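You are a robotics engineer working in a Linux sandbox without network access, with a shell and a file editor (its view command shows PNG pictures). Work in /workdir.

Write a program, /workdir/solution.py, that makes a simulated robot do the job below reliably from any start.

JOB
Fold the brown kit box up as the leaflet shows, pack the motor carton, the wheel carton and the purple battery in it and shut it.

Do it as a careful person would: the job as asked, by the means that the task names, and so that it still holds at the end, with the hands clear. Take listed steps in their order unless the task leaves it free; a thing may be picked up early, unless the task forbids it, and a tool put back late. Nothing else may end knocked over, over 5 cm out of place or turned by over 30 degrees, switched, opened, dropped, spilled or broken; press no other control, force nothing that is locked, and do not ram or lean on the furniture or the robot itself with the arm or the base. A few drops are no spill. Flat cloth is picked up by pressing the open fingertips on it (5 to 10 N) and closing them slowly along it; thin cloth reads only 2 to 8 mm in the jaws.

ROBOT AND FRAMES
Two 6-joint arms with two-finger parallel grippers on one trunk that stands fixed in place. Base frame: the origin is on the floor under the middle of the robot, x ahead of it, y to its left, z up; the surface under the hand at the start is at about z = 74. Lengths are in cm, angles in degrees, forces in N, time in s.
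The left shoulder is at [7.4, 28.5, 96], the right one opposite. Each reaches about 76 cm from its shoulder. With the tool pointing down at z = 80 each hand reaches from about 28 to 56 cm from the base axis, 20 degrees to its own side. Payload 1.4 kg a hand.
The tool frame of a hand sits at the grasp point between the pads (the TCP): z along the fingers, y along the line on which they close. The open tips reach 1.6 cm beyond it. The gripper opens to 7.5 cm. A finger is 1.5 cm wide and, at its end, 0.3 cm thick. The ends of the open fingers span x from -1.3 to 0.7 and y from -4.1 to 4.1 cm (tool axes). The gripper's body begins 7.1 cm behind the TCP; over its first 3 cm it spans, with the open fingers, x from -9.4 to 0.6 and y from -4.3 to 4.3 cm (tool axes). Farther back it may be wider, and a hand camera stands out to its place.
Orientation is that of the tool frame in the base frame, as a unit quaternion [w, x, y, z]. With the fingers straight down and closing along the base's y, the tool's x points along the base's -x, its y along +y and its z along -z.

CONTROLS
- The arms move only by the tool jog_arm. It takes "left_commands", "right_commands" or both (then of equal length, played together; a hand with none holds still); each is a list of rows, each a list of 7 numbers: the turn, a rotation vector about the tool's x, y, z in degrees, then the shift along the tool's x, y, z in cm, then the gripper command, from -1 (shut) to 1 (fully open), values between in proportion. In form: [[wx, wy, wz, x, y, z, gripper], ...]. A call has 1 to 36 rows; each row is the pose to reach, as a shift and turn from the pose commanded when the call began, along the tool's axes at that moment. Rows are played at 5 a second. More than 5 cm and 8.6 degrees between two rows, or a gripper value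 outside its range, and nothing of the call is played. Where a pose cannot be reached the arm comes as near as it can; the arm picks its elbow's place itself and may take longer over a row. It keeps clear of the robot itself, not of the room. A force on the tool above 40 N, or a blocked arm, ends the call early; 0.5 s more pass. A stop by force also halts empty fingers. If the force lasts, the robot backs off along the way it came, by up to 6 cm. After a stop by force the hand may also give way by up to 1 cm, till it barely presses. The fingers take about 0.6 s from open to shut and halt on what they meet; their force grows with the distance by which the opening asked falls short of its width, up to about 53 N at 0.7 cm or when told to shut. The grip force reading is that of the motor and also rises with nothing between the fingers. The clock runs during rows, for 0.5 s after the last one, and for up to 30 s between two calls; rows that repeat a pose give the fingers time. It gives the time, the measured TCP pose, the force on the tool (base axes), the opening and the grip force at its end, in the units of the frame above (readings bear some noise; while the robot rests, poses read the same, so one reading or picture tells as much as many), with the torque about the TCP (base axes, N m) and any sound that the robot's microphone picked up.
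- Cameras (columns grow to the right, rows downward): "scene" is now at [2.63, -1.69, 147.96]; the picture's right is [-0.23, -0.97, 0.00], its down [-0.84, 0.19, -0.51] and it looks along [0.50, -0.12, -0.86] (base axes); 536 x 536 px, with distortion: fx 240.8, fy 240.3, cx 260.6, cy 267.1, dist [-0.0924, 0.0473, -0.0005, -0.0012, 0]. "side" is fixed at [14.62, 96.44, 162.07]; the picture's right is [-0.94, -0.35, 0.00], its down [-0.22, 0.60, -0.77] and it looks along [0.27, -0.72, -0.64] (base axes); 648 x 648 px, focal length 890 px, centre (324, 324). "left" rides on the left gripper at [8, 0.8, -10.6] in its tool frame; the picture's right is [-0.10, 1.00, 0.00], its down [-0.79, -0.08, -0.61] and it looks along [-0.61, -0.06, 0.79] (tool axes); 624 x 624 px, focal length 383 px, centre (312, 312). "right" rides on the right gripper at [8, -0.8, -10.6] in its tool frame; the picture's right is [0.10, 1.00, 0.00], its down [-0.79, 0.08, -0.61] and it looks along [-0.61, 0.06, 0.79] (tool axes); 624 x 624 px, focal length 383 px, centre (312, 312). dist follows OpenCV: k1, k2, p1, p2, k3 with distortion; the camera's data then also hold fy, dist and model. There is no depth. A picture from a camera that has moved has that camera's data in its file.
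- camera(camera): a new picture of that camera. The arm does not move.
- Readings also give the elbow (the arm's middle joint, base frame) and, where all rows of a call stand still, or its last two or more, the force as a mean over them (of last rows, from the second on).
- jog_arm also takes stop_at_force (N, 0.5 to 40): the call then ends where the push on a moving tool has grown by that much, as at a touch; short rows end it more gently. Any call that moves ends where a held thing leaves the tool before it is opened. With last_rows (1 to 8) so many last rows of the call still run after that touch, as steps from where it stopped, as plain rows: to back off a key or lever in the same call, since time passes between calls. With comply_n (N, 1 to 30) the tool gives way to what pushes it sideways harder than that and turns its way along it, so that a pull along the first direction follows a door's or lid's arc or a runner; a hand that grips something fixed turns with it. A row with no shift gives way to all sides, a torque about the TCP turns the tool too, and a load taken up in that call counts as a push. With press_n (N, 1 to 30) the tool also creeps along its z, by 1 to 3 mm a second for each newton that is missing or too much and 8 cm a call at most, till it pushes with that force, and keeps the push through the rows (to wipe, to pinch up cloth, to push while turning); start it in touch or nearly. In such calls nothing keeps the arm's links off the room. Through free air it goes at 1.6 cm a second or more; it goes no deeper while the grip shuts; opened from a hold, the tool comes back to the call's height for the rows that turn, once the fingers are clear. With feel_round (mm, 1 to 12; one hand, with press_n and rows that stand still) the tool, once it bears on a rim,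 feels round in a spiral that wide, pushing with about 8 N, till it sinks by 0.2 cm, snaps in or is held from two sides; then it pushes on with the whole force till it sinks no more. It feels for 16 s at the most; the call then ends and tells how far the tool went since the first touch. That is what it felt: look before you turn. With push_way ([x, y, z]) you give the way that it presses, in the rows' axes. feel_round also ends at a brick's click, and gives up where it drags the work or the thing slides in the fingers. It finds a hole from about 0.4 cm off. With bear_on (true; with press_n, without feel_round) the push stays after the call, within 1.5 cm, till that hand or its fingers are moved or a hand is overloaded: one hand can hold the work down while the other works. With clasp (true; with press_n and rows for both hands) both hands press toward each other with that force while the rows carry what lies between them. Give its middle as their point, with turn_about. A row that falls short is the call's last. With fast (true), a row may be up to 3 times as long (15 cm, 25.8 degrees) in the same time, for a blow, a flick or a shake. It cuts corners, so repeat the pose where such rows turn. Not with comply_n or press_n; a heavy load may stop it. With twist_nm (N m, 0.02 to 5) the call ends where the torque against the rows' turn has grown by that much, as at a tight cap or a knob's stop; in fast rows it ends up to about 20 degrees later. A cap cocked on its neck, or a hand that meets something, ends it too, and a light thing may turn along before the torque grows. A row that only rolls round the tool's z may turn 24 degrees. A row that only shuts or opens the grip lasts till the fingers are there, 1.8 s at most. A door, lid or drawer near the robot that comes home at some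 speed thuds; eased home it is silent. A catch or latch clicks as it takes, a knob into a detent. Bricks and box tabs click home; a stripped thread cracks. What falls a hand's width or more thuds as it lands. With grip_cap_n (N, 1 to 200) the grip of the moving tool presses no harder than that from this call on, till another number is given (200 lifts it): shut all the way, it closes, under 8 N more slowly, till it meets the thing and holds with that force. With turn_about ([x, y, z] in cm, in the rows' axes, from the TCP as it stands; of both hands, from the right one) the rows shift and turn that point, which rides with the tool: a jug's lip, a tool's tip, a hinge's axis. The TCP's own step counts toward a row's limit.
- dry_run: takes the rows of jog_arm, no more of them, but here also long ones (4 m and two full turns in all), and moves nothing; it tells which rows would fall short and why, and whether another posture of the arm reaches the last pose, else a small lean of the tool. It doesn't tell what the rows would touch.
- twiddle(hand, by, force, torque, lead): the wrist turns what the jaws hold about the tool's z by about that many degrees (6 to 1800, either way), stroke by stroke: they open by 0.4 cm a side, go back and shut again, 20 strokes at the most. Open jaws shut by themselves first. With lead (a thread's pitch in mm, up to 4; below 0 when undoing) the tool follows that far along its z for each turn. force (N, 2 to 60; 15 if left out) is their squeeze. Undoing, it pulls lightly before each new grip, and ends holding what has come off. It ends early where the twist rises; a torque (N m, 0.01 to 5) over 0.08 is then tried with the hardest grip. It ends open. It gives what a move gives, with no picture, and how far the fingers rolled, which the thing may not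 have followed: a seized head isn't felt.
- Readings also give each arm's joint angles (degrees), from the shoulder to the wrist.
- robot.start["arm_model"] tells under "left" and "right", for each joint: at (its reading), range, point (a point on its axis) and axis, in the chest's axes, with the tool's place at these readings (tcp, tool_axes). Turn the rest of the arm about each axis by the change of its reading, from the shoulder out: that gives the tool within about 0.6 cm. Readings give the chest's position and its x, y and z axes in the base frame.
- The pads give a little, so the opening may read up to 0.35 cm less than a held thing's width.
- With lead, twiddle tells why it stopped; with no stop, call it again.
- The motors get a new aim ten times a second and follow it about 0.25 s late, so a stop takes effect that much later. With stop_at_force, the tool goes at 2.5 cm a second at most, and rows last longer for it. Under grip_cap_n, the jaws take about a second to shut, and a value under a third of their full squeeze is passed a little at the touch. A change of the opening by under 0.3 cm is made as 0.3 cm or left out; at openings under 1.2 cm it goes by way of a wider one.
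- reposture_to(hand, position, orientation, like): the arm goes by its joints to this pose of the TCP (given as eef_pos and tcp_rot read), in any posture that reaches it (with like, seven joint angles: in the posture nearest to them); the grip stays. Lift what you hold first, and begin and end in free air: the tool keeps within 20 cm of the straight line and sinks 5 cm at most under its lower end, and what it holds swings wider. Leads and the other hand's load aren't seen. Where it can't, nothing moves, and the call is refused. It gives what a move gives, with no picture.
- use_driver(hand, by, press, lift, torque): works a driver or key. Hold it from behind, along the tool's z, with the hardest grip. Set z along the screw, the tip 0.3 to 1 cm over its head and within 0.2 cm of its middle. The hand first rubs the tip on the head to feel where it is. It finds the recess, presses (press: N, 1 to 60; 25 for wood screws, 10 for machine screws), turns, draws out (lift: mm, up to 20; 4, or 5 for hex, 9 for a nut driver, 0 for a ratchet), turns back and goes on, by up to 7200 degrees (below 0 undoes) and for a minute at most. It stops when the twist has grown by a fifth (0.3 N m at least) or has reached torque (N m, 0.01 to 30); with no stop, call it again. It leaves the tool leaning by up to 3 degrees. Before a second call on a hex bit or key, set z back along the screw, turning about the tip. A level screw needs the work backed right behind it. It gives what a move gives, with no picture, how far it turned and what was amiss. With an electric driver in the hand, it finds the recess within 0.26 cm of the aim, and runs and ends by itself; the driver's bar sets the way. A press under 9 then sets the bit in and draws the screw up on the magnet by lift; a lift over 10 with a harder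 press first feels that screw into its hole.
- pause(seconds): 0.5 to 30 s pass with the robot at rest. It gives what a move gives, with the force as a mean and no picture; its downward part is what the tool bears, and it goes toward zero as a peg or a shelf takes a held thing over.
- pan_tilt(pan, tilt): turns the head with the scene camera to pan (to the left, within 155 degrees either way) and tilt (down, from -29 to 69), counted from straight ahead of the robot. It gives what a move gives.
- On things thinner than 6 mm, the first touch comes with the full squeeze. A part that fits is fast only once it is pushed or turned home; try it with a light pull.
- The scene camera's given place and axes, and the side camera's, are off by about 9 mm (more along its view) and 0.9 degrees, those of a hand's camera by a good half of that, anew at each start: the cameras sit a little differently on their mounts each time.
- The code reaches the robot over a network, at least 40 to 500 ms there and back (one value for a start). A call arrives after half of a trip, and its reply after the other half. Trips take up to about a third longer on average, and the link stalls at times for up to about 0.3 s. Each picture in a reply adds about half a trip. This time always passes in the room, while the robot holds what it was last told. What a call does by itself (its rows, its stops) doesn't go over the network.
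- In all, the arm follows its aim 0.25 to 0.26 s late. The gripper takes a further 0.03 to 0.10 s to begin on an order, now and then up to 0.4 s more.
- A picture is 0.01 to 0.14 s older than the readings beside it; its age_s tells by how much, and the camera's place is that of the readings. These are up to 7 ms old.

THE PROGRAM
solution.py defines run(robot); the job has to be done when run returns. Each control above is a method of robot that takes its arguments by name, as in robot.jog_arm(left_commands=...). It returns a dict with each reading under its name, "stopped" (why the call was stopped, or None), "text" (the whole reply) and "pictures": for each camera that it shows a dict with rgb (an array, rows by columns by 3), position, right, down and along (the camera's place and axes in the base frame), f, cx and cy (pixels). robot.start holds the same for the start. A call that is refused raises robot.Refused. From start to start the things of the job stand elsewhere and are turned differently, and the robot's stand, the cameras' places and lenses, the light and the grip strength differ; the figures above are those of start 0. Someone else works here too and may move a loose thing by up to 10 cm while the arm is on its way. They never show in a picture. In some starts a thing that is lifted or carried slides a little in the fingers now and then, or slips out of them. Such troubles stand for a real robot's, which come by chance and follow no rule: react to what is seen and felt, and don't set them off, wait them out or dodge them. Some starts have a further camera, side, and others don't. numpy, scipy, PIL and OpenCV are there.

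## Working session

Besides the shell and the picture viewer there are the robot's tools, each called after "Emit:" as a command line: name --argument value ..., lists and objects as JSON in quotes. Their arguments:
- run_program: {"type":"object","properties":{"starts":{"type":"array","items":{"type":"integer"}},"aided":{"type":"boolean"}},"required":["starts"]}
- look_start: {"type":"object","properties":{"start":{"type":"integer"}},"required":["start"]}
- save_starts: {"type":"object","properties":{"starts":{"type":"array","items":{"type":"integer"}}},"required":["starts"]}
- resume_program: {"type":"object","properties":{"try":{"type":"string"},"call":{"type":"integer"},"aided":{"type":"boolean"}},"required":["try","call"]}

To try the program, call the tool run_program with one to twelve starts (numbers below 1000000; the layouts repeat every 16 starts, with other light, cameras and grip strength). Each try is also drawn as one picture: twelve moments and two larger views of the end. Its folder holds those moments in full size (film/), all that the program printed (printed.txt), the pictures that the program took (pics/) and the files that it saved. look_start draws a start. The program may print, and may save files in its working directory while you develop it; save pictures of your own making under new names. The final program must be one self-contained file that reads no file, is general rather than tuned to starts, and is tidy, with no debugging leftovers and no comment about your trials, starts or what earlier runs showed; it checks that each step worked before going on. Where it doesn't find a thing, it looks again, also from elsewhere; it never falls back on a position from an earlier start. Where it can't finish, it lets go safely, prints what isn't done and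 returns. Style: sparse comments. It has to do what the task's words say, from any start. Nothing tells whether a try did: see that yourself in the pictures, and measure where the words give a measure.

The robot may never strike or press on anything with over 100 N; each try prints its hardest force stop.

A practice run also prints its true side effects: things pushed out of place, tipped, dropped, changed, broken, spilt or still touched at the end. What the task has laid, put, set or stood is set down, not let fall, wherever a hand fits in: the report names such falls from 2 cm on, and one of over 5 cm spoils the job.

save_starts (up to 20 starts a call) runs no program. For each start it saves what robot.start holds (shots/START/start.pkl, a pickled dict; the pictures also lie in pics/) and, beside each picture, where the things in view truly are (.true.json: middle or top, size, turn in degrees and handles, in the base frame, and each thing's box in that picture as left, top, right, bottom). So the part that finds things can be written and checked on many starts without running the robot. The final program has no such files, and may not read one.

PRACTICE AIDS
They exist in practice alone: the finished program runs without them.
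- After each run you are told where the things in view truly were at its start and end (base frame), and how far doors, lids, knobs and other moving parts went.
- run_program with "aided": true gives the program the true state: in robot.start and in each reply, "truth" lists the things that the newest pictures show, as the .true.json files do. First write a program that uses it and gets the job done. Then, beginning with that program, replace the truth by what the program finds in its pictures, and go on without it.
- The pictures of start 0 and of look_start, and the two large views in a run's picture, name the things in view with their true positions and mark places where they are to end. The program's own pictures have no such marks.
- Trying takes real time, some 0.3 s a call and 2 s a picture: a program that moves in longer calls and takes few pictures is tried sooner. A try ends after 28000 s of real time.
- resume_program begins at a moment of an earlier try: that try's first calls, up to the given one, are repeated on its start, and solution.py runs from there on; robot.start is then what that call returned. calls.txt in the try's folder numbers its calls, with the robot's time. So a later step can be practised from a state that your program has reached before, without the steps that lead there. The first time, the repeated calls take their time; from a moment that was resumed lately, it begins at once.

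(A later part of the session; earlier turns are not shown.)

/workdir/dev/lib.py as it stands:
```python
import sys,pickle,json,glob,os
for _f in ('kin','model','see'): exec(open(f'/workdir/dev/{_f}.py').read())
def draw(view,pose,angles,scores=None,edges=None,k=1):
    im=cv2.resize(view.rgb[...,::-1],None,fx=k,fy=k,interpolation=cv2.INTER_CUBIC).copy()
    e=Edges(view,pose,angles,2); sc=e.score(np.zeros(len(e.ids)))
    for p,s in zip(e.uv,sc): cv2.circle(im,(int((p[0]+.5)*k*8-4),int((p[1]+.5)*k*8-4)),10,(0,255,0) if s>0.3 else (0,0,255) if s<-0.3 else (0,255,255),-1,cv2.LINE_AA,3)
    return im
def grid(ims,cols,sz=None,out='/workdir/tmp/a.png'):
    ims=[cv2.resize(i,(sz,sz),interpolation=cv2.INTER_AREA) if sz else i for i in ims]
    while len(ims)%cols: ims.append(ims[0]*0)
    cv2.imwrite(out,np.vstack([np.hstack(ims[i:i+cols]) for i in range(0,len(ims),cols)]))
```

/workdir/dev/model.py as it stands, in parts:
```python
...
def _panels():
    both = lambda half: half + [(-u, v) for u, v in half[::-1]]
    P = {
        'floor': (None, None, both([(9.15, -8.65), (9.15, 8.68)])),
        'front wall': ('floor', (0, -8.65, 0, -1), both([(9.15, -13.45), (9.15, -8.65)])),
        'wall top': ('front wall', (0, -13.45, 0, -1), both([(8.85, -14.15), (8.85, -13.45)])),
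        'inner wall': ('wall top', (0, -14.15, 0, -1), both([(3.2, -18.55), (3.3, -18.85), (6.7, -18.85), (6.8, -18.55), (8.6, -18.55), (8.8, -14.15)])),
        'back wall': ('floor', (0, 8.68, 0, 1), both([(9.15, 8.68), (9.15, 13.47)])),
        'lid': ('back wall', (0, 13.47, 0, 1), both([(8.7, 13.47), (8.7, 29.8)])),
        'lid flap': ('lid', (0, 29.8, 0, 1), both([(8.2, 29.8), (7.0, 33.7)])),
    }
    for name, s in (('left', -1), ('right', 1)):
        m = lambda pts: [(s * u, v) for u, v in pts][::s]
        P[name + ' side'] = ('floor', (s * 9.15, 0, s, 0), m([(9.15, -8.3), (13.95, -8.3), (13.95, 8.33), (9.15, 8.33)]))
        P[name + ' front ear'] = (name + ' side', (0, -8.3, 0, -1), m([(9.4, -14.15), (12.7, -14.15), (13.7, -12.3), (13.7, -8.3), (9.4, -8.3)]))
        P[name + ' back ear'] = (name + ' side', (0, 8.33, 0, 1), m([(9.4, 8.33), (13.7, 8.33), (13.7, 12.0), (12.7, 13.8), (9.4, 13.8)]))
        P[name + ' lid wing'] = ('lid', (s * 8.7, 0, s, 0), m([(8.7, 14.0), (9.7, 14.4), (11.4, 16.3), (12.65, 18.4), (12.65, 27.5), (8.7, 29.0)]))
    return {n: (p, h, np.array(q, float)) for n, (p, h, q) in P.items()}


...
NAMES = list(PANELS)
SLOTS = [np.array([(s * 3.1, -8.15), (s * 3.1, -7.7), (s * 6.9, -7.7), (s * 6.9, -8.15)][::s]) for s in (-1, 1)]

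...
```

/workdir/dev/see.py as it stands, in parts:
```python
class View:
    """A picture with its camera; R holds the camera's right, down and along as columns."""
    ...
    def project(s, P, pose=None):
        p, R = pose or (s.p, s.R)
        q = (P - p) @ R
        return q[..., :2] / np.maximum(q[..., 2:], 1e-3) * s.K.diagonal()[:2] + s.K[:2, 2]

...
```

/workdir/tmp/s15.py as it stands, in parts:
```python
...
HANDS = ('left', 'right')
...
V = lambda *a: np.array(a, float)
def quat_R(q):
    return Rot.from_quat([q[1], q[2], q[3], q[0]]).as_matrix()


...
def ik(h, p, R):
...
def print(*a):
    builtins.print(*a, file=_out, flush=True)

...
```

View /workdir/tmp/a.png

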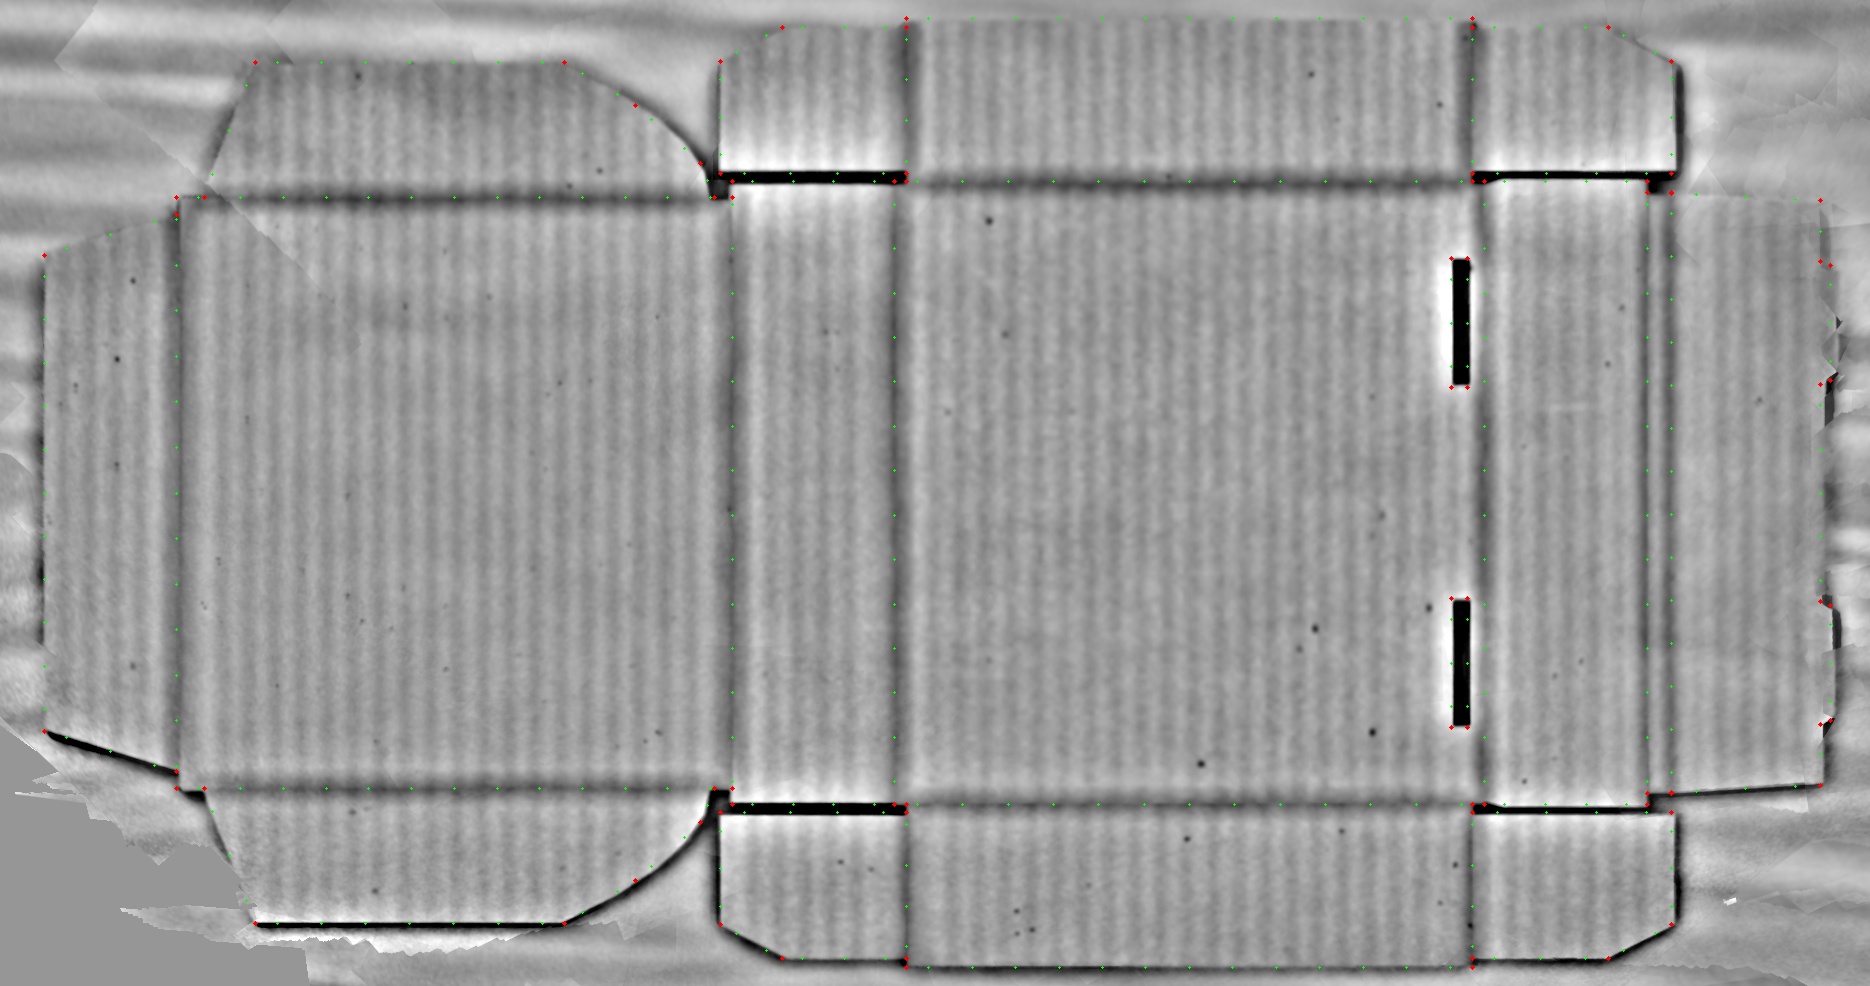

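```bash
cd /workdir; python3 - <<'EOF'
s=open('dev/model.py').read()
s=s.replace("both([(9.15, -13.45), (9.15, -8.65)])","both([(9.22, -13.45), (9.22, -8.65)])")
s=s.replace("[(3.2, -18.55), (3.3, -18.85), (6.7, -18.85), (6.8, -18.55), (8.6, -18.55), (8.8, -14.15)]","[(3.2, -18.6), (3.4, -19.0), (6.6, -19.0), (6.8, -18.6), (8.6, -18.6), (8.8, -14.15)]")
s=s.replace("8.68","8.62").replace("13.47","13.5").replace("29.8","29.75").replace("(9.4, -14.15), (12.7, -14.15)","(9.4, -14.2), (12.7, -14.2)")
s=s.replace("(8.7, 14.0), (9.7, 14.4), (11.4, 16.3)","(8.7, 14.1), (9.8, 14.5), (11.4, 16.15)")
s=s.replace("(s * 3.1, -8.15), (s * 3.1, -7.7), (s * 6.9, -7.7), (s * 6.9, -8.15)","(s * 3.15, -8.25), (s * 3.15, -7.72), (s * 6.85, -7.72), (s * 6.85, -8.25)")
open('dev/model.py','w').write(s)
EOF
python3 tmp/g1.py > tmp/out.txt; python3 tmp/g2.py | head -7
cat > tmp/t1.py <<'EOF'
exec(open('dev/lib.py').read())
np.set_printoptions(suppress=True,linewidth=200,precision=2)
def tips(red,guess):
    out=[]
    for g in guess:
        x0,y0=int(g[0])-40,int(g[1])-40
        w=cv2.resize(red[y0:y0+90,x0:x0+80],None,fx=4,fy=4,interpolation=cv2.INTER_CUBIC)
        lo=np.percentile(w[200:],5); hi=np.median(w[:200])
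        m=(w<(lo+hi)/2).astype(np.uint8); m=cv2.morphologyEx(m,cv2.MORPH_OPEN,np.ones((9,9)))
        n,lab=cv2.connectedComponents(m); k=np.bincount(lab[-1][lab[-1]>0]).argmax()
        ys,xs=np.nonzero(lab==k); top=ys.min()
        out.append((x0+(xs[ys<top+16].mean()+.5)/4-.5,y0+top/4-.5))
    return np.array(out)
from scipy.optimize import least_squares
ims=[]
def go(tag,h,pics,r,c):
    red=np.max([cv2.GaussianBlur(p[...,0].astype(np.float32),(0,0),0.5) for p in pics],0)
    v=View(c); p,R=np.array(r[h+'_eef_pos']),quat_R(r[h+'_tcp_rot'])
    A=np.array([(0.5,s*(3.75+.15),1.55) for s in(-1,1)])
    t=tips(red,v.project(p+A@R.T))
    f=lambda d:(v.project(p+(A-d)@R.T)-t).ravel()
    z=least_squares(f,np.zeros(3))
    im=cv2.cvtColor(red[200:320,170:470].astype(np.uint8),cv2.COLOR_GRAY2BGR)
    for q in t: cv2.circle(im,(int(q[0]-170),int(q[1]-200)),1,(0,0,255),-1)
    ims.append(im)
    return z.x,z.fun
for n in (0,3,7):
    log,pics=pickle.load(open(f'runs/019_start{n}/log.pkl','rb'))
    for h in HANDS:
        P=[p for p in pics if p[0]==h and p[2][h+'_finger_gap']>7]
        print(n,h,*go('',h,[p[1]['rgb'] for p in P],P[0][2],P[0][1]))
A={h:[] for h in HANDS}
for n in range(16):
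    s=pickle.load(open(f'shots/{n}/start.pkl','rb'))
    for h in HANDS:
        try: A[h].append(np.r_[go('',h,[s['pictures'][h]['rgb']],s,s['pictures'][h])])
        except Exception as e: pass
for h in HANDS: print(h,np.median(A[h],0),np.array(A[h])[:,:3].T,sep='\n')
grid(ims[:36],6)
EOF
python3 tmp/t1.py
```

```text
joint
0 l 13 rms [0.17 0.26 0.1  0.25 0.27 0.24] q [-1.9   0.81 -0.59  2.22 -1.87  6.4 ] cam [-0.48 -0.2  -0.25  0.16  0.18 -0.05] 0.6 
0 r 14 rms [0.14 0.08 0.12 0.29 0.19 0.15] q [ 0.38 -0.52  1.52 -2.07  0.88  0.32] cam [-0.56 -0.11  0.65  0.32  0.58  0.04] 0.0 
3 l 14 rms [0.1  0.09 0.11 0.49 0.61 0.2 ] q [-0.78 -0.2   0.64 -0.85 -1.36 -1.06] cam [ 0.31 -0.5  -0.42 -0.36  0.27  0.13] -0.3 
3 r 11 rms [0.26 0.27 0.17 0.55 0.31 0.17] q [-0.54  2.2  -2.74  3.73  1.43 -2.63] cam [-0.01 -0.03 -0.05  0.22  0.41 -0.02] -1.1 
7 l 14 rms [0.11 0.14 0.08 0.27 0.41 0.14] q [-0.74  0.2  -0.49  0.71 -1.45  0.68] cam [ 0.51  0.2  -0.2   0.22  0.14 -0.05] 0.4 
7 r 14 rms [0.1  0.1  0.09 0.24 0.19 0.22] q [ 0.43 -0.04  0.46 -0.9   1.4  -1.37] cam [-0.71  0.09  0.93 -0.13  0.18 -0.02] 0.3 
0 left [-0.52 -0.27 -0.23] [ 0.05  0.61 -0.05 -0.59]
0 right [-0.6  -0.18  1.01] [-0.04  0.51  0.04 -0.53]
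3 left [ 0.21 -0.33 -0.29] [-0.07 -0.84  0.07  0.81]
3 right [0.05 0.03 0.17] [ 0.04 -0.49 -0.04  0.5 ]
7 left [ 0.27  0.21 -0.26] [ 0.02  0.26 -0.02 -0.25]
7 right [-0.78  0.02  1.  ] [-0.    0.05  0.   -0.05]
left
[-0.17  0.03  0.12 -0.01 -0.08  0.01  0.08]
[[-0.5   0.16  0.54  0.21 -0.33 -0.47 -0.77  0.24  0.28 -0.37 -0.17 -0.56  0.11 -0.16 -1.16  0.01]
 [-0.26  0.38 -0.17 -0.32  0.13  0.4   0.09  0.12 -0.1  -0.02 -0.17 -0.35  0.17  0.17 -0.34  0.3 ]
 [-0.2  -0.09  0.87 -0.27 -0.34 -0.41  0.56 -0.16  0.37  0.12  0.12  0.55  0.17  0.04  0.89  0.22]]
right
[-0.61  0.04  0.53 -0.02  0.2   0.02 -0.21]
[[-0.71  0.65 -0.84 -0.04 -0.87 -0.81 -0.1  -1.43  0.91 -1.74 -0.62  0.4  -0.6  -0.53 -0.83  1.51]
 [-0.16 -0.92  0.75  0.1  -0.02  0.47  0.04  0.48  0.76  0.54  0.   -0.57 -0.18  0.59  0.03 -0.63]
 [ 1.22 -1.73  1.    0.26  1.26  1.1   0.57  2.01 -3.11  1.72  0.49  0.08  0.96  0.22  0.34 -1.64]]
```

View /workdir/tmp/a.png

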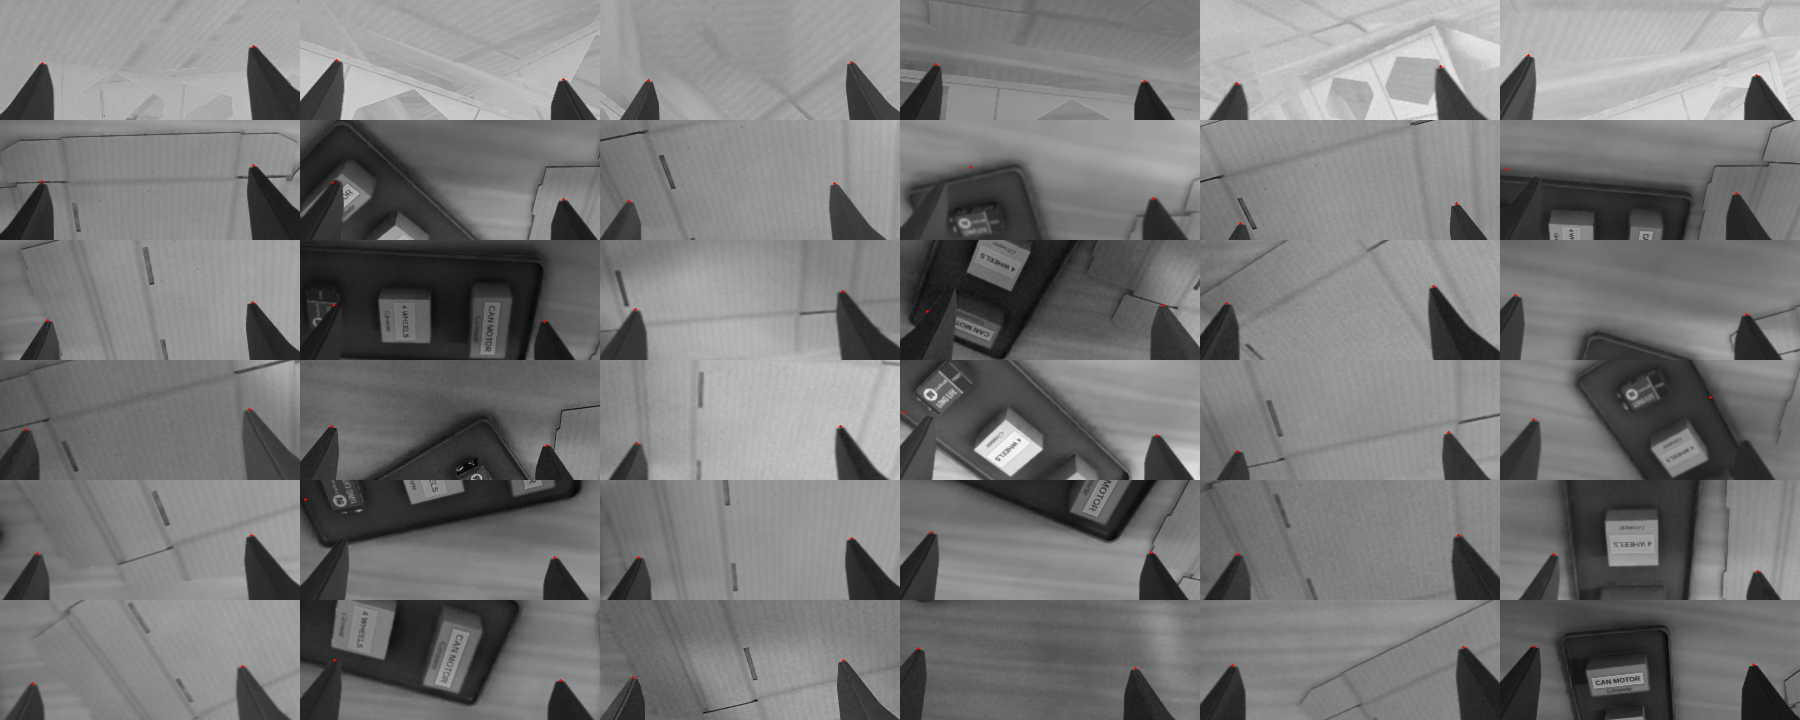

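```bash
cd /workdir; cat > tmp/t2.py <<'EOF'
exec(open('dev/lib.py').read())
np.set_printoptions(suppress=True,linewidth=200,precision=2)
DEAD = V(0.33, 1.15, 0.87, 1.0, 0.77, 0.9)
for n in (0,3,7):
    log,pics=pickle.load(open(f'runs/019_start{n}/log.pkl','rb'))
    ck={r['clock']:(r,a) for t,r,a in log}
    for h in HANDS:
        E=[];D=[];T=[];Q=[]
        for p in pics:
            if p[0]!=h: continue
            r,a=ck[p[2]['clock']]; a=a[h]
            pr,Rr=np.array(r[h+'_eef_pos']),quat_R(r[h+'_tcp_rot'])
            q=ik(h,pr,Rr); E.append(ik(h,*a['raw'])-q); D.append(a['dirn']); T.append(pr+Rr@a['at']-a['p']); Q.append(q)
        E,D,T=map(np.array,(E,D,T))
        f=[np.linalg.lstsq(np.c_[D[:,j],np.ones(len(D))],E[:,j],rcond=None)[0] for j in range(6)]; f=np.array(f)
        print(n,h[0],'tip rms',np.sqrt((T**2).mean(0)),'dead',f[:,0],'bias',f[:,1],'rest',(E-D*f[:,0]-f[:,1]).std(0))
print(np.c_[E,D].round(2))
EOF
python3 tmp/t2.py
```

```text
0 l tip rms [0.17 0.13 0.2 ] dead [0.23 1.25 0.9  0.84 0.67 0.59] bias [-0.08 -0.01 -0.29  0.03 -0.03  0.02] rest [0.16 0.22 0.25 0.34 0.19 0.16]
0 r tip rms [0.12 0.14 0.26] dead [0.26 1.44 0.97 0.86 0.67 0.71] bias [-0.01  0.03 -0.3   0.07 -0.07  0.02] rest [0.13 0.19 0.21 0.24 0.12 0.12]
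3 l tip rms [0.18 0.16 0.21] dead [0.19 1.17 0.57 0.53 0.75 0.67] bias [-0.02 -0.15  0.02  0.01 -0.08 -0.02] rest [0.11 0.22 0.16 0.13 0.13 0.14]
3 r tip rms [0.14 0.17 0.26] dead [0.36 1.39 0.72 0.7  0.68 0.65] bias [-0.02 -0.03 -0.23 -0.02  0.    0.05] rest [0.12 0.22 0.34 0.23 0.16 0.11]
7 l tip rms [0.15 0.11 0.11] dead [0.26 0.96 0.74 0.74 0.68 0.55] bias [-0.07 -0.02  0.02 -0.19  0.02 -0.01] rest [0.16 0.2  0.23 0.3  0.25 0.2 ]
7 r tip rms [0.18 0.16 0.3 ] dead [0.26 1.31 0.66 0.58 0.77 0.64] bias [ 0.03 -0.2  -0.11 -0.12 -0.08 -0.07] rest [0.12 0.19 0.21 0.29 0.19 0.13]
[[ 0.01  0.8   0.54 -0.9   0.69  0.43  1.    1.    1.   -1.    1.    1.  ]
 [-0.33  1.05 -0.66 -1.22 -1.03  0.63 -1.    1.   -1.   -1.   -1.    1.  ]
 [-0.22  1.    0.5  -0.84 -0.86  0.81 -1.    1.    1.   -1.   -1.    1.  ]
 [ 0.16  1.25 -0.67  0.39  0.95 -0.85  1.    1.   -1.    1.    1.   -1.  ]
 [-0.15 -1.44  0.22 -0.22 -1.    0.57 -1.   -1.    1.   -1.   -1.    1.  ]
 [ 0.46 -1.46  0.69 -0.63  0.76 -0.67  1.   -1.    1.   -1.    1.   -1.  ]
 [ 0.35  0.99 -0.38  0.01  0.6   0.55  1.    1.   -1.    1.    1.    1.  ]
 [-0.2   1.54 -1.11 -0.38 -1.02 -0.6  -1.    1.   -1.   -1.   -1.   -1.  ]
 [ 0.33 -1.82  0.84 -0.84 -0.53 -0.47  1.   -1.    1.   -1.   -1.   -1.  ]
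 [-0.31  1.21  0.53 -0.95  0.43  0.63 -1.    1.    1.   -1.    1.    1.  ]
 [ 0.35 -1.49  0.7   0.63  0.71 -0.76  1.   -1.    1.    1.    1.   -1.  ]
 [-0.04  1.19 -1.04  0.8  -0.45  0.58 -1.    1.   -1.    1.   -1.    1.  ]
 [ 0.34 -1.31  0.46  0.49  0.69  0.35  1.   -1.    1.    1.    1.    1.  ]
 [-0.38  1.    0.5  -0.36 -1.02 -0.85 -1.    1.    1.   -1.   -1.   -1.  ]]
```

```bash
cd /workdir && ls -la . dev tmp | head -100 && cat dev/kin.py
```

```text
.:
total 48
drwxr-xr-x  8 agent agent  4096 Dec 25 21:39 .
drwxr-xr-x 22 root  root   4096 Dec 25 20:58 ..
drwxr-xr-x  2 agent agent  4096 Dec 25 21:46 dev
drwxr-xr-x  2 agent agent  4096 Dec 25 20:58 pics
drwxr-xr-x 24 agent agent  4096 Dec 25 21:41 runs
drwxr-xr-x 18 agent agent  4096 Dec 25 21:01 shots
-rwxr-xr-x  1 agent agent   305 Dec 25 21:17 show.sh
-rw-r--r--  1 agent agent 10075 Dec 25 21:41 solution.py
drwxr-xr-x  3 agent agent  4096 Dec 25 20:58 start0
drwxr-xr-x  2 agent agent  4096 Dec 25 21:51 tmp

dev:
total 116
drwxr-xr-x 2 agent agent 4096 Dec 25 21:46 .
drwxr-xr-x 8 agent agent 4096 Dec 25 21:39 ..
-rw-r--r-- 1 agent agent  872 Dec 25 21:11 an1.py
-rw-r--r-- 1 agent agent 1071 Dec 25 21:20 an2.py
-rw-r--r-- 1 agent agent 6515 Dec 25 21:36 base.py
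-rw-r--r-- 1 agent agent 2541 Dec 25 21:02 base0.py
-rw-r--r-- 1 agent agent 1285 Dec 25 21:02 e1.py
-rw-r--r-- 1 agent agent 1352 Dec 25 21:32 e10.py
-rw-r--r-- 1 agent agent 1462 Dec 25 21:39 e11.py
-rw-r--r-- 1 agent agent 1009 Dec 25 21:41 e12.py
-rw-r--r-- 1 agent agent 1340 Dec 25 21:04 e2.py
-rw-r--r-- 1 agent agent  803 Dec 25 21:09 e3.py
-rw-r--r-- 1 agent agent 1654 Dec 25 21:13 e4.py
-rw-r--r-- 1 agent agent 1865 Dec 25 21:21 e5.py
-rw-r--r-- 1 agent agent 1828 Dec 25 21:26 e6.py
-rw-r--r-- 1 agent agent 1428 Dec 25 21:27 e7.py
-rw-r--r-- 1 agent agent 1411 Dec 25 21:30 e8.py
-rw-r--r-- 1 agent agent 1863 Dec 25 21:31 e9.py
-rw-r--r-- 1 agent agent 1178 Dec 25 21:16 geo.py
-rw-r--r-- 1 agent agent 2551 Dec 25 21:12 kin.py
-rw-r--r-- 1 agent agent  817 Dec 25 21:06 kin_test.py
-rw-r--r-- 1 agent agent  778 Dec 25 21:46 lib.py
-rw-r--r-- 1 agent agent 1887 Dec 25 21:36 mock.py
-rw-r--r-- 1 agent agent 4122 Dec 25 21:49 model.py
-rw-r--r-- 1 agent agent  827 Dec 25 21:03 mont.py
-rw-r--r-- 1 agent agent 6518 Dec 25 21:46 see.py

tmp:
total 209584
drwxr-xr-x 2 agent agent     4096 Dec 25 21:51 .
drwxr-xr-x 8 agent agent     4096 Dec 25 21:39 ..
-rw-r--r-- 1 agent agent  1374221 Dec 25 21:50 a.png
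-rw-r--r-- 1 agent agent  4197557 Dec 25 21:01 all_scene.png
-rw-r--r-- 1 agent agent  4701780 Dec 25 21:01 all_side.png
-rw-r--r-- 1 agent agent  3781030 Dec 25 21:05 b.png
-rw-r--r-- 1 agent agent 98596582 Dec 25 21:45 f1.pkl
-rw-r--r-- 1 agent agent     3078 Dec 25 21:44 f1.py
-rw-r--r-- 1 agent agent     1471 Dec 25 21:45 f2.py
-rw-r--r-- 1 agent agent 98637807 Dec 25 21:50 g1.pkl
-rw-r--r-- 1 agent agent     1469 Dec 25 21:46 g1.py
-rw-r--r-- 1 agent agent     1412 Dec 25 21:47 g2.py
-rw-r--r-- 1 agent agent     1925 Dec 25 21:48 g3.py
-rw-r--r-- 1 agent agent     1212 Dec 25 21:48 g4.py
-rw-r--r-- 1 agent agent  3249289 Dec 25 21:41 log.pkl
-rw-r--r-- 1 agent agent      961 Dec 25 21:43 o.py
-rw-r--r-- 1 agent agent     3459 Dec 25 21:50 out.txt
-rw-r--r-- 1 agent agent    10360 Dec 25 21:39 s15.py
-rw-r--r-- 1 agent agent     1828 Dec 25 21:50 t1.py
-rw-r--r-- 1 agent agent      892 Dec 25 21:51 t2.py
import numpy as np, cv2, pickle, time, math
from scipy.spatial.transform import Rotation as Rot

X, Y, Z = np.eye(3)
DOWN = np.diag([-1.0, 1.0, -1.0])
HANDS = ('left', 'right')
SIDE = {'left': 1.0, 'right': -1.0}
LIMITS = np.array([[-148, 173], [-88, 118], [2, 175], [-88, 88], [2, 178], [-118, 118]], float)
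V = lambda *a: np.array(a, float)


def quat_R(q):
    return Rot.from_quat([q[1], q[2], q[3], q[0]]).as_matrix()


def R_quat(R):
    q = Rot.from_matrix(R).as_quat()
    return [float(v) for v in (q[3], q[0], q[1], q[2])]


def unit(v):
    v = np.asarray(v, float)
    return v / np.linalg.norm(v)


def rot(axis, deg):
    return cv2.Rodrigues(unit(axis) * math.radians(deg))[0]


def rotvec(R):
    return np.degrees(Rot.from_matrix(R).as_rotvec())


TOOL0 = np.array([[0, 0, 1.0], [0, 1, 0], [-1, 0, 0]])


def fk(h, q, links=False):
    s = SIDE[h]
    R1 = rot(Z, -s * q[0])
    sh = V(6, 30 * s, 96) + R1 @ V(2, 0, 0)
    el = sh + R1 @ rot(Y, q[1]) @ V(0, 0, 26.4)
    R3 = R1 @ rot(Y, q[1] + q[2] - 90)
    j4 = el + R3 @ V(24.5, 0, 6)
    R4 = R3 @ rot(Y, q[3])
    w = j4 + R4 @ V(7.4, 0, 0)
    R = R4 @ rot(Z, s * (q[4] - 90)) @ rot(X, -s * q[5]) @ TOOL0
    p = w + R @ V(4.4, 0, 16.63)
    return (p, R, (sh, el, j4, w, R4)) if links else (p, R)


def ik(h, p, R):
    s = SIDE[h]
    w = p - R @ V(4.4, 0, 16.63) - V(6, 30 * s, 96)
    yaw = math.degrees(math.atan2(w[1], w[0]))
    Rl = rot(Z, -yaw) @ R
    z = Rl[:, 2]
    side = math.degrees(math.asin(np.clip(z[1], -1, 1)))
    pitch = math.atan2(-z[2], z[0])
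    r = math.hypot(w[0], w[1]) - 2 - 7.4 * math.cos(pitch)
    u = w[2] + 7.4 * math.sin(pitch)
    a, b, d = 26.4, math.hypot(24.5, 6), math.hypot(r, u)
    if d > a + b - 0.05 or d < 5:
        return None
    q2 = 90 - math.degrees(math.atan2(u, r) + math.acos((a * a + d * d - b * b) / (2 * a * d)))
    q3 = 180 - math.degrees(math.acos((a * a + b * b - d * d) / (2 * a * b))) + math.degrees(math.atan2(6, 24.5))
    pitch = math.degrees(pitch)
    M = (rot(Y, pitch) @ rot(Z, side)).T @ Rl @ TOOL0.T
    roll = math.degrees(math.atan2(M[2, 1], M[1, 1]))
    return V(-s * yaw, q2, q3, pitch + 90 - q2 - q3, 90 + s * side, -s * roll)


def margin(h, p, R):
    q = ik(h, p, R)
    return -99.0 if q is None else float(min((q - LIMITS[:, 0]).min(), (LIMITS[:, 1] - q).min()))


def jacobian(h, q):
    p, R = fk(h, q)
    J = np.zeros((6, 6))
    for j in range(6):
        p2, R2 = fk(h, q + 0.01 * np.eye(6)[j])
        J[:3, j] = (p2 - p) / 0.01
        J[3:, j] = rotvec(R2 @ R.T) / 0.01
    return J
```

```bash
cd /workdir && cat dev/base.py dev/model.py
```

```text
import builtins
_out = open('out.txt', 'w')
def print(*a):
    builtins.print(*a, file=_out, flush=True)

DEAD = V(0.33, 1.15, 0.87, 1.0, 0.77, 0.9)
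KP = V(80, 80, 80, 10, 10, 10)
TIP = V(0, 0, 1.6)


class Aim:
    """A tool pose given by the place p of the tool point `at`, with the grip and the force to exert there."""
    def __init__(s, p, R, gap=0.0, F=(0, 0, 0), at=TIP, shut=False):
        s.p, s.R, s.gap, s.F, s.at, s.shut = np.array(p, float), R, gap, np.array(F, float), np.array(at, float), shut
    @property
    def tcp(s):
        return s.p - s.R @ s.at
    def but(s, **kw):
        return Aim(**{**s.__dict__, **kw})
    def on(s, at):
        return s.but(p=s.tcp + s.R @ at, at=at)


def blend(a, b, t):
    at = a.at + (b.at - a.at) * t
    return Aim(a.p + (b.p - a.p) * t, a.R @ Rot.from_rotvec(Rot.from_matrix(a.R.T @ b.R).as_rotvec() * t).as_matrix(), a.gap + (b.gap - a.gap) * t, a.F + (b.F - a.F) * t, at, b.shut)


def tool(z, x):
    z = unit(z); x = unit(np.asarray(x, float) - z * (z @ x))
    return np.column_stack([x, np.cross(z, x), z])


def torque(h, q, a):
    J = jacobian(h, q)
    return 0.573 * J[:3].T @ a.F + J[3:].T @ np.cross(a.R @ a.at / 100, a.F)


class Bot:
    def __init__(s, robot):
        s.r = robot
        if type(robot).__name__ == 'Mock': robot.bot = s
        s.last = robot.start
        s.raw = {h: s.pose(h) for h in HANDS}
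        s.aim = {h: Aim(*s.pose(h), s.last[h + '_finger_gap'], at=V(0, 0, 0)).on(TIP) for h in HANDS}
        s.dirn = {h: np.zeros(6) for h in HANDS}
        s.log = []
        s.pics = []
        s.T = {}
        s.note(robot.start)
    def note(s, r):
        for t in r.get('truth') or []:
            s.T[t['name'].replace('brown kit box ', '')] = t
        s.fresh = [t['name'].replace('brown kit box ', '') for t in r.get('truth') or []]
    def pose(s, h):
        return np.array(s.last[h + '_eef_pos'], float), quat_R(s.last[h + '_tcp_rot'])
    def q(s, h):
        return ik(h, *s.pose(h))
    def where(s, h):
        p, R = s.pose(h)
        return p + R @ s.aim[h].at
    def take(s, r, tag=''):
        s.last = r
        s.note(r)
        s.log.append((tag, {k: v for k, v in r.items() if k != 'pictures'}, {h: dict(s.aim[h].__dict__, raw=s.raw[h], dirn=s.dirn[h]) for h in HANDS}))
        for line in r['text'].split('\n'):
            k = line.split(':')[0]
            if not (k.startswith(('left_', 'right_', 'chest', 'head', 'clock')) or 'joints allow' in k or 'so far' in k):
                print('   !!', r['clock'], line)
        return r
    def go(s, step=2.0, turn=4.5, hold=0, joint=False, rows=1, **kw):
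        tg = {h: kw.pop(h) for h in HANDS if h in kw}
        tg = {h: t if isinstance(t, list) else [t] for h, t in tg.items()}
        path = {h: [] for h in tg}
        cur = {h: s.aim[h] for h in tg}
        for k in range(len(next(iter(tg.values())))):
            n = rows
            for h in tg:
                a, t = cur[h], tg[h][k]
                n = max(n, np.linalg.norm(t.tcp - a.tcp) / step, np.linalg.norm(rotvec(a.R.T @ t.R)) / turn, np.linalg.norm(t.F - a.F) / 2.0)
            n = int(np.ceil(n * (1.3 if joint else 1)))
            for h in tg:
                a, t = cur[h], tg[h][k]
                if joint:
                    q0, q1 = ik(h, a.tcp, a.R), ik(h, t.tcp, t.R)
                    P = [Aim(*fk(h, q0 + (q1 - q0) * i / n), t.gap, at=V(0, 0, 0)).on(t.at) for i in range(1, n + 1)]
                else:
                    P = [blend(a, t, i / n) for i in range(1, n + 1)]
                path[h] += P; cur[h] = t
        return s.play({h: P + [P[-1]] * hold for h, P in path.items()}, **kw)
    def play(s, path, **kw):
        n = len(next(iter(path.values())))
        raw = {}
        for h, P in path.items():
            raw[h] = []
            q0, d = ik(h, s.aim[h].tcp, s.aim[h].R), s.dirn[h]
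            for a in P:
                q = ik(h, a.tcp, a.R)
                if q is None or margin(h, a.tcp, a.R) < 1.5:
                    raise RuntimeError(f'unreachable {h} {a.p} {q}')
                d = np.clip(d + (q - q0) / 0.15, -1, 1); q0 = q
                raw[h].append((*fk(h, q + d * DEAD + np.degrees(torque(h, q, a) / KP)), -1 if a.shut else a.gap / 3.75 - 1, d))
        for a in range(0, n, 36):
            args = {}
            for h, P in raw.items():
                p0, R0 = s.raw[h]
                args[h + '_commands'] = [[*map(float, rotvec(R0.T @ R)), *map(float, R0.T @ (p - p0)), float(np.clip(g, -1, 1))] for p, R, g, d in P[a:a + 36]]
            s.want = {h: P[a:a + 36][-1] for h, P in path.items()}
            r = s.r.jog_arm(**args, **kw)
            for h, P in path.items():
                s.aim[h] = P[a:a + 36][-1]
                s.raw[h] = raw[h][a:a + 36][-1][:2]; s.dirn[h] = raw[h][a:a + 36][-1][3]
            s.take(r)
            if r['stopped'] or 'out of reach' in r['text']:
                raise RuntimeError('stopped')
        return r
    def cam(s, c, tag=''):
        r = s.r.camera(camera=c)
        s.note(r)
        s.pics.append((c, r['pictures'][c], {k: v for k, v in s.last.items() if k != 'pictures'}, r.get('truth'), tag))
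        return r
    def save(s):
        pickle.dump((s.log, s.pics), open('log.pkl', 'wb'))
    def box(s):
        t = s.T['brown kit box']
        return np.array([t['centre'][0], t['centre'][1], 74.0]), rot(Z, t['yaw'])
    def force(s, h):
        """Force exerted at the aim's point, from the joints' springs less their friction."""
        q = s.q(h)
        tau = KP * np.radians(ik(h, *s.raw[h]) - q - s.dirn[h] * DEAD)
        J = jacobian(h, q)
        Jp = 0.573 * J[:3] + np.cross(J[3:].T, s.pose(h)[1] @ s.aim[h].at / 100).T
        w = 1 / (KP * np.radians(DEAD))
        return np.linalg.lstsq(Jp.T * w[:, None], tau * w, rcond=None)[0]
    def state(s, tag='', hands=()):
        t = s.T.get('brown kit box')
        o, B = s.box()
        msg = f"[{s.last['clock']:.0f}] {tag}: box {t['centre']} {t['yaw']:.0f} t{t['tilt']} | " + ', '.join(f"{n} {s.T[n]['now']:.0f}" for n in s.fresh if 'now' in s.T[n] and abs(s.T[n]['now']) > 0.5)
        for h in hands:
            msg += f" | {h[0]} at {np.round(B.T @ (s.where(h) - o), 1)} err {np.round(B.T @ (s.where(h) - s.aim[h].p), 1)} F {np.round(B.T @ s.force(h), 1)} gap {s.last[h + '_finger_gap']}"
        print(msg)


def run(robot):
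    b = Bot(robot)
    try:
        exp(b)
    except RuntimeError as e:
        print('FAILED', e)
        b.cam('side')
    finally:
        b.save()


# The kit box in its own frame: u across, v towards the lid, w up, from the middle of the floor's underside.
CARD = 0.3


def _panels():
    both = lambda half: half + [(-u, v) for u, v in half[::-1]]
    P = {
        'floor': (None, None, both([(9.15, -8.65), (9.15, 8.62)])),
        'front wall': ('floor', (0, -8.65, 0, -1), both([(9.22, -13.45), (9.22, -8.65)])),
        'wall top': ('front wall', (0, -13.45, 0, -1), both([(8.85, -14.15), (8.85, -13.45)])),
        'inner wall': ('wall top', (0, -14.15, 0, -1), both([(3.2, -18.6), (3.4, -19.0), (6.6, -19.0), (6.8, -18.6), (8.6, -18.6), (8.8, -14.15)])),
        'back wall': ('floor', (0, 8.62, 0, 1), both([(9.15, 8.62), (9.15, 13.5)])),
        'lid': ('back wall', (0, 13.5, 0, 1), both([(8.7, 13.5), (8.7, 29.75)])),
        'lid flap': ('lid', (0, 29.75, 0, 1), both([(8.2, 29.75), (7.0, 33.7)])),
    }
    for name, s in (('left', -1), ('right', 1)):
        m = lambda pts: [(s * u, v) for u, v in pts][::s]
        P[name + ' side'] = ('floor', (s * 9.15, 0, s, 0), m([(9.15, -8.3), (13.95, -8.3), (13.95, 8.33), (9.15, 8.33)]))
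        P[name + ' front ear'] = (name + ' side', (0, -8.3, 0, -1), m([(9.4, -14.2), (12.7, -14.2), (13.7, -12.3), (13.7, -8.3), (9.4, -8.3)]))
        P[name + ' back ear'] = (name + ' side', (0, 8.33, 0, 1), m([(9.4, 8.33), (13.7, 8.33), (13.7, 12.0), (12.7, 13.8), (9.4, 13.8)]))
        P[name + ' lid wing'] = ('lid', (s * 8.7, 0, s, 0), m([(8.7, 14.1), (9.8, 14.5), (11.4, 16.15), (12.65, 18.4), (12.65, 27.5), (8.7, 29.0)]))
    return {n: (p, h, np.array(q, float)) for n, (p, h, q) in P.items()}


PANELS = _panels()
NAMES = list(PANELS)
SLOTS = [np.array([(s * 3.15, -8.25), (s * 3.15, -7.72), (s * 6.85, -7.72), (s * 6.85, -8.25)][::s]) for s in (-1, 1)]


def frames(angles):
    """For each panel the turn and shift that take it from the flat blank to its place."""
    F = {'floor': (np.eye(3), np.zeros(3))}
    for n, (parent, hinge, _) in PANELS.items():
        if parent:
            R, t = F[parent]
            at = V(hinge[0], hinge[1], CARD / 2)
            H = rot(np.cross(V(*hinge[2:], 0), Z), angles.get(n, 0.0))
            F[n] = R @ H, t + R @ (at - H @ at)
    return F


def _sites(step=1.3):
    """Short pieces of the cut edges and creases: panel, middle, half length as a vector, and the child for a crease."""
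    out = []
    for k, (n, (parent, hinge, poly)) in enumerate(PANELS.items()):
        for ring in [poly] + (SLOTS if n == 'floor' else []):
            for a, b in zip(ring, np.roll(ring, -1, 0)):
                length = np.linalg.norm(b - a)
                count = max(1, round(length / step))
                for i in range(count if length > 0.8 else 0):
                    mid = a + (b - a) * (i + 0.5) / count
                    on = [c for c, (p, h, _) in PANELS.items() if n in (c, p) and h and abs((mid - h[:2]) @ h[2:]) < 0.01]
                    if n not in on:
                        out.append((k, *mid, CARD / 2, *((b - a) / count / 2), 0, NAMES.index(on[0]) if on else -1))
    out = np.array(out)
    return out[:, 0].astype(int), out[:, 1:4], out[:, 4:7], out[:, 7].astype(int)


SITE_PANEL, SITE_AT, SITE_HALF, SITE_CHILD = _sites()


def inside(poly, q):
    a, b = poly[:, None], np.roll(poly, -1, 0)[:, None]
    with np.errstate(divide='ignore', invalid='ignore'):
        cross = ((a[..., 1] > q[:, 1]) != (b[..., 1] > q[:, 1])) & (
            q[:, 0] < a[..., 0] + (q[:, 1] - a[..., 1]) * (b[..., 0] - a[..., 0]) / (b[..., 1] - a[..., 1]))
    return cross.sum(0) % 2 == 1


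def hidden(F, eye, P, slack=0.5):
    """Which of the points P some panel hides from the eye."""
    out = np.zeros(len(P), bool)
    far = np.linalg.norm(P - eye, axis=1)
    for n, (R, t) in F.items():
        e, q = (eye - t) @ R, (P - t) @ R
        with np.errstate(divide='ignore', invalid='ignore'):
            s = (CARD / 2 - e[2]) / (q[:, 2] - e[2])
        cut = (s > 0) & ((1 - s) * far > slack) & (abs(q[:, 2] - CARD / 2) > 0.2)
        if cut.any():
            out[cut] |= inside(PANELS[n][2], e[:2] + (q[cut, :2] - e[:2]) * s[cut, None])
    return out
```

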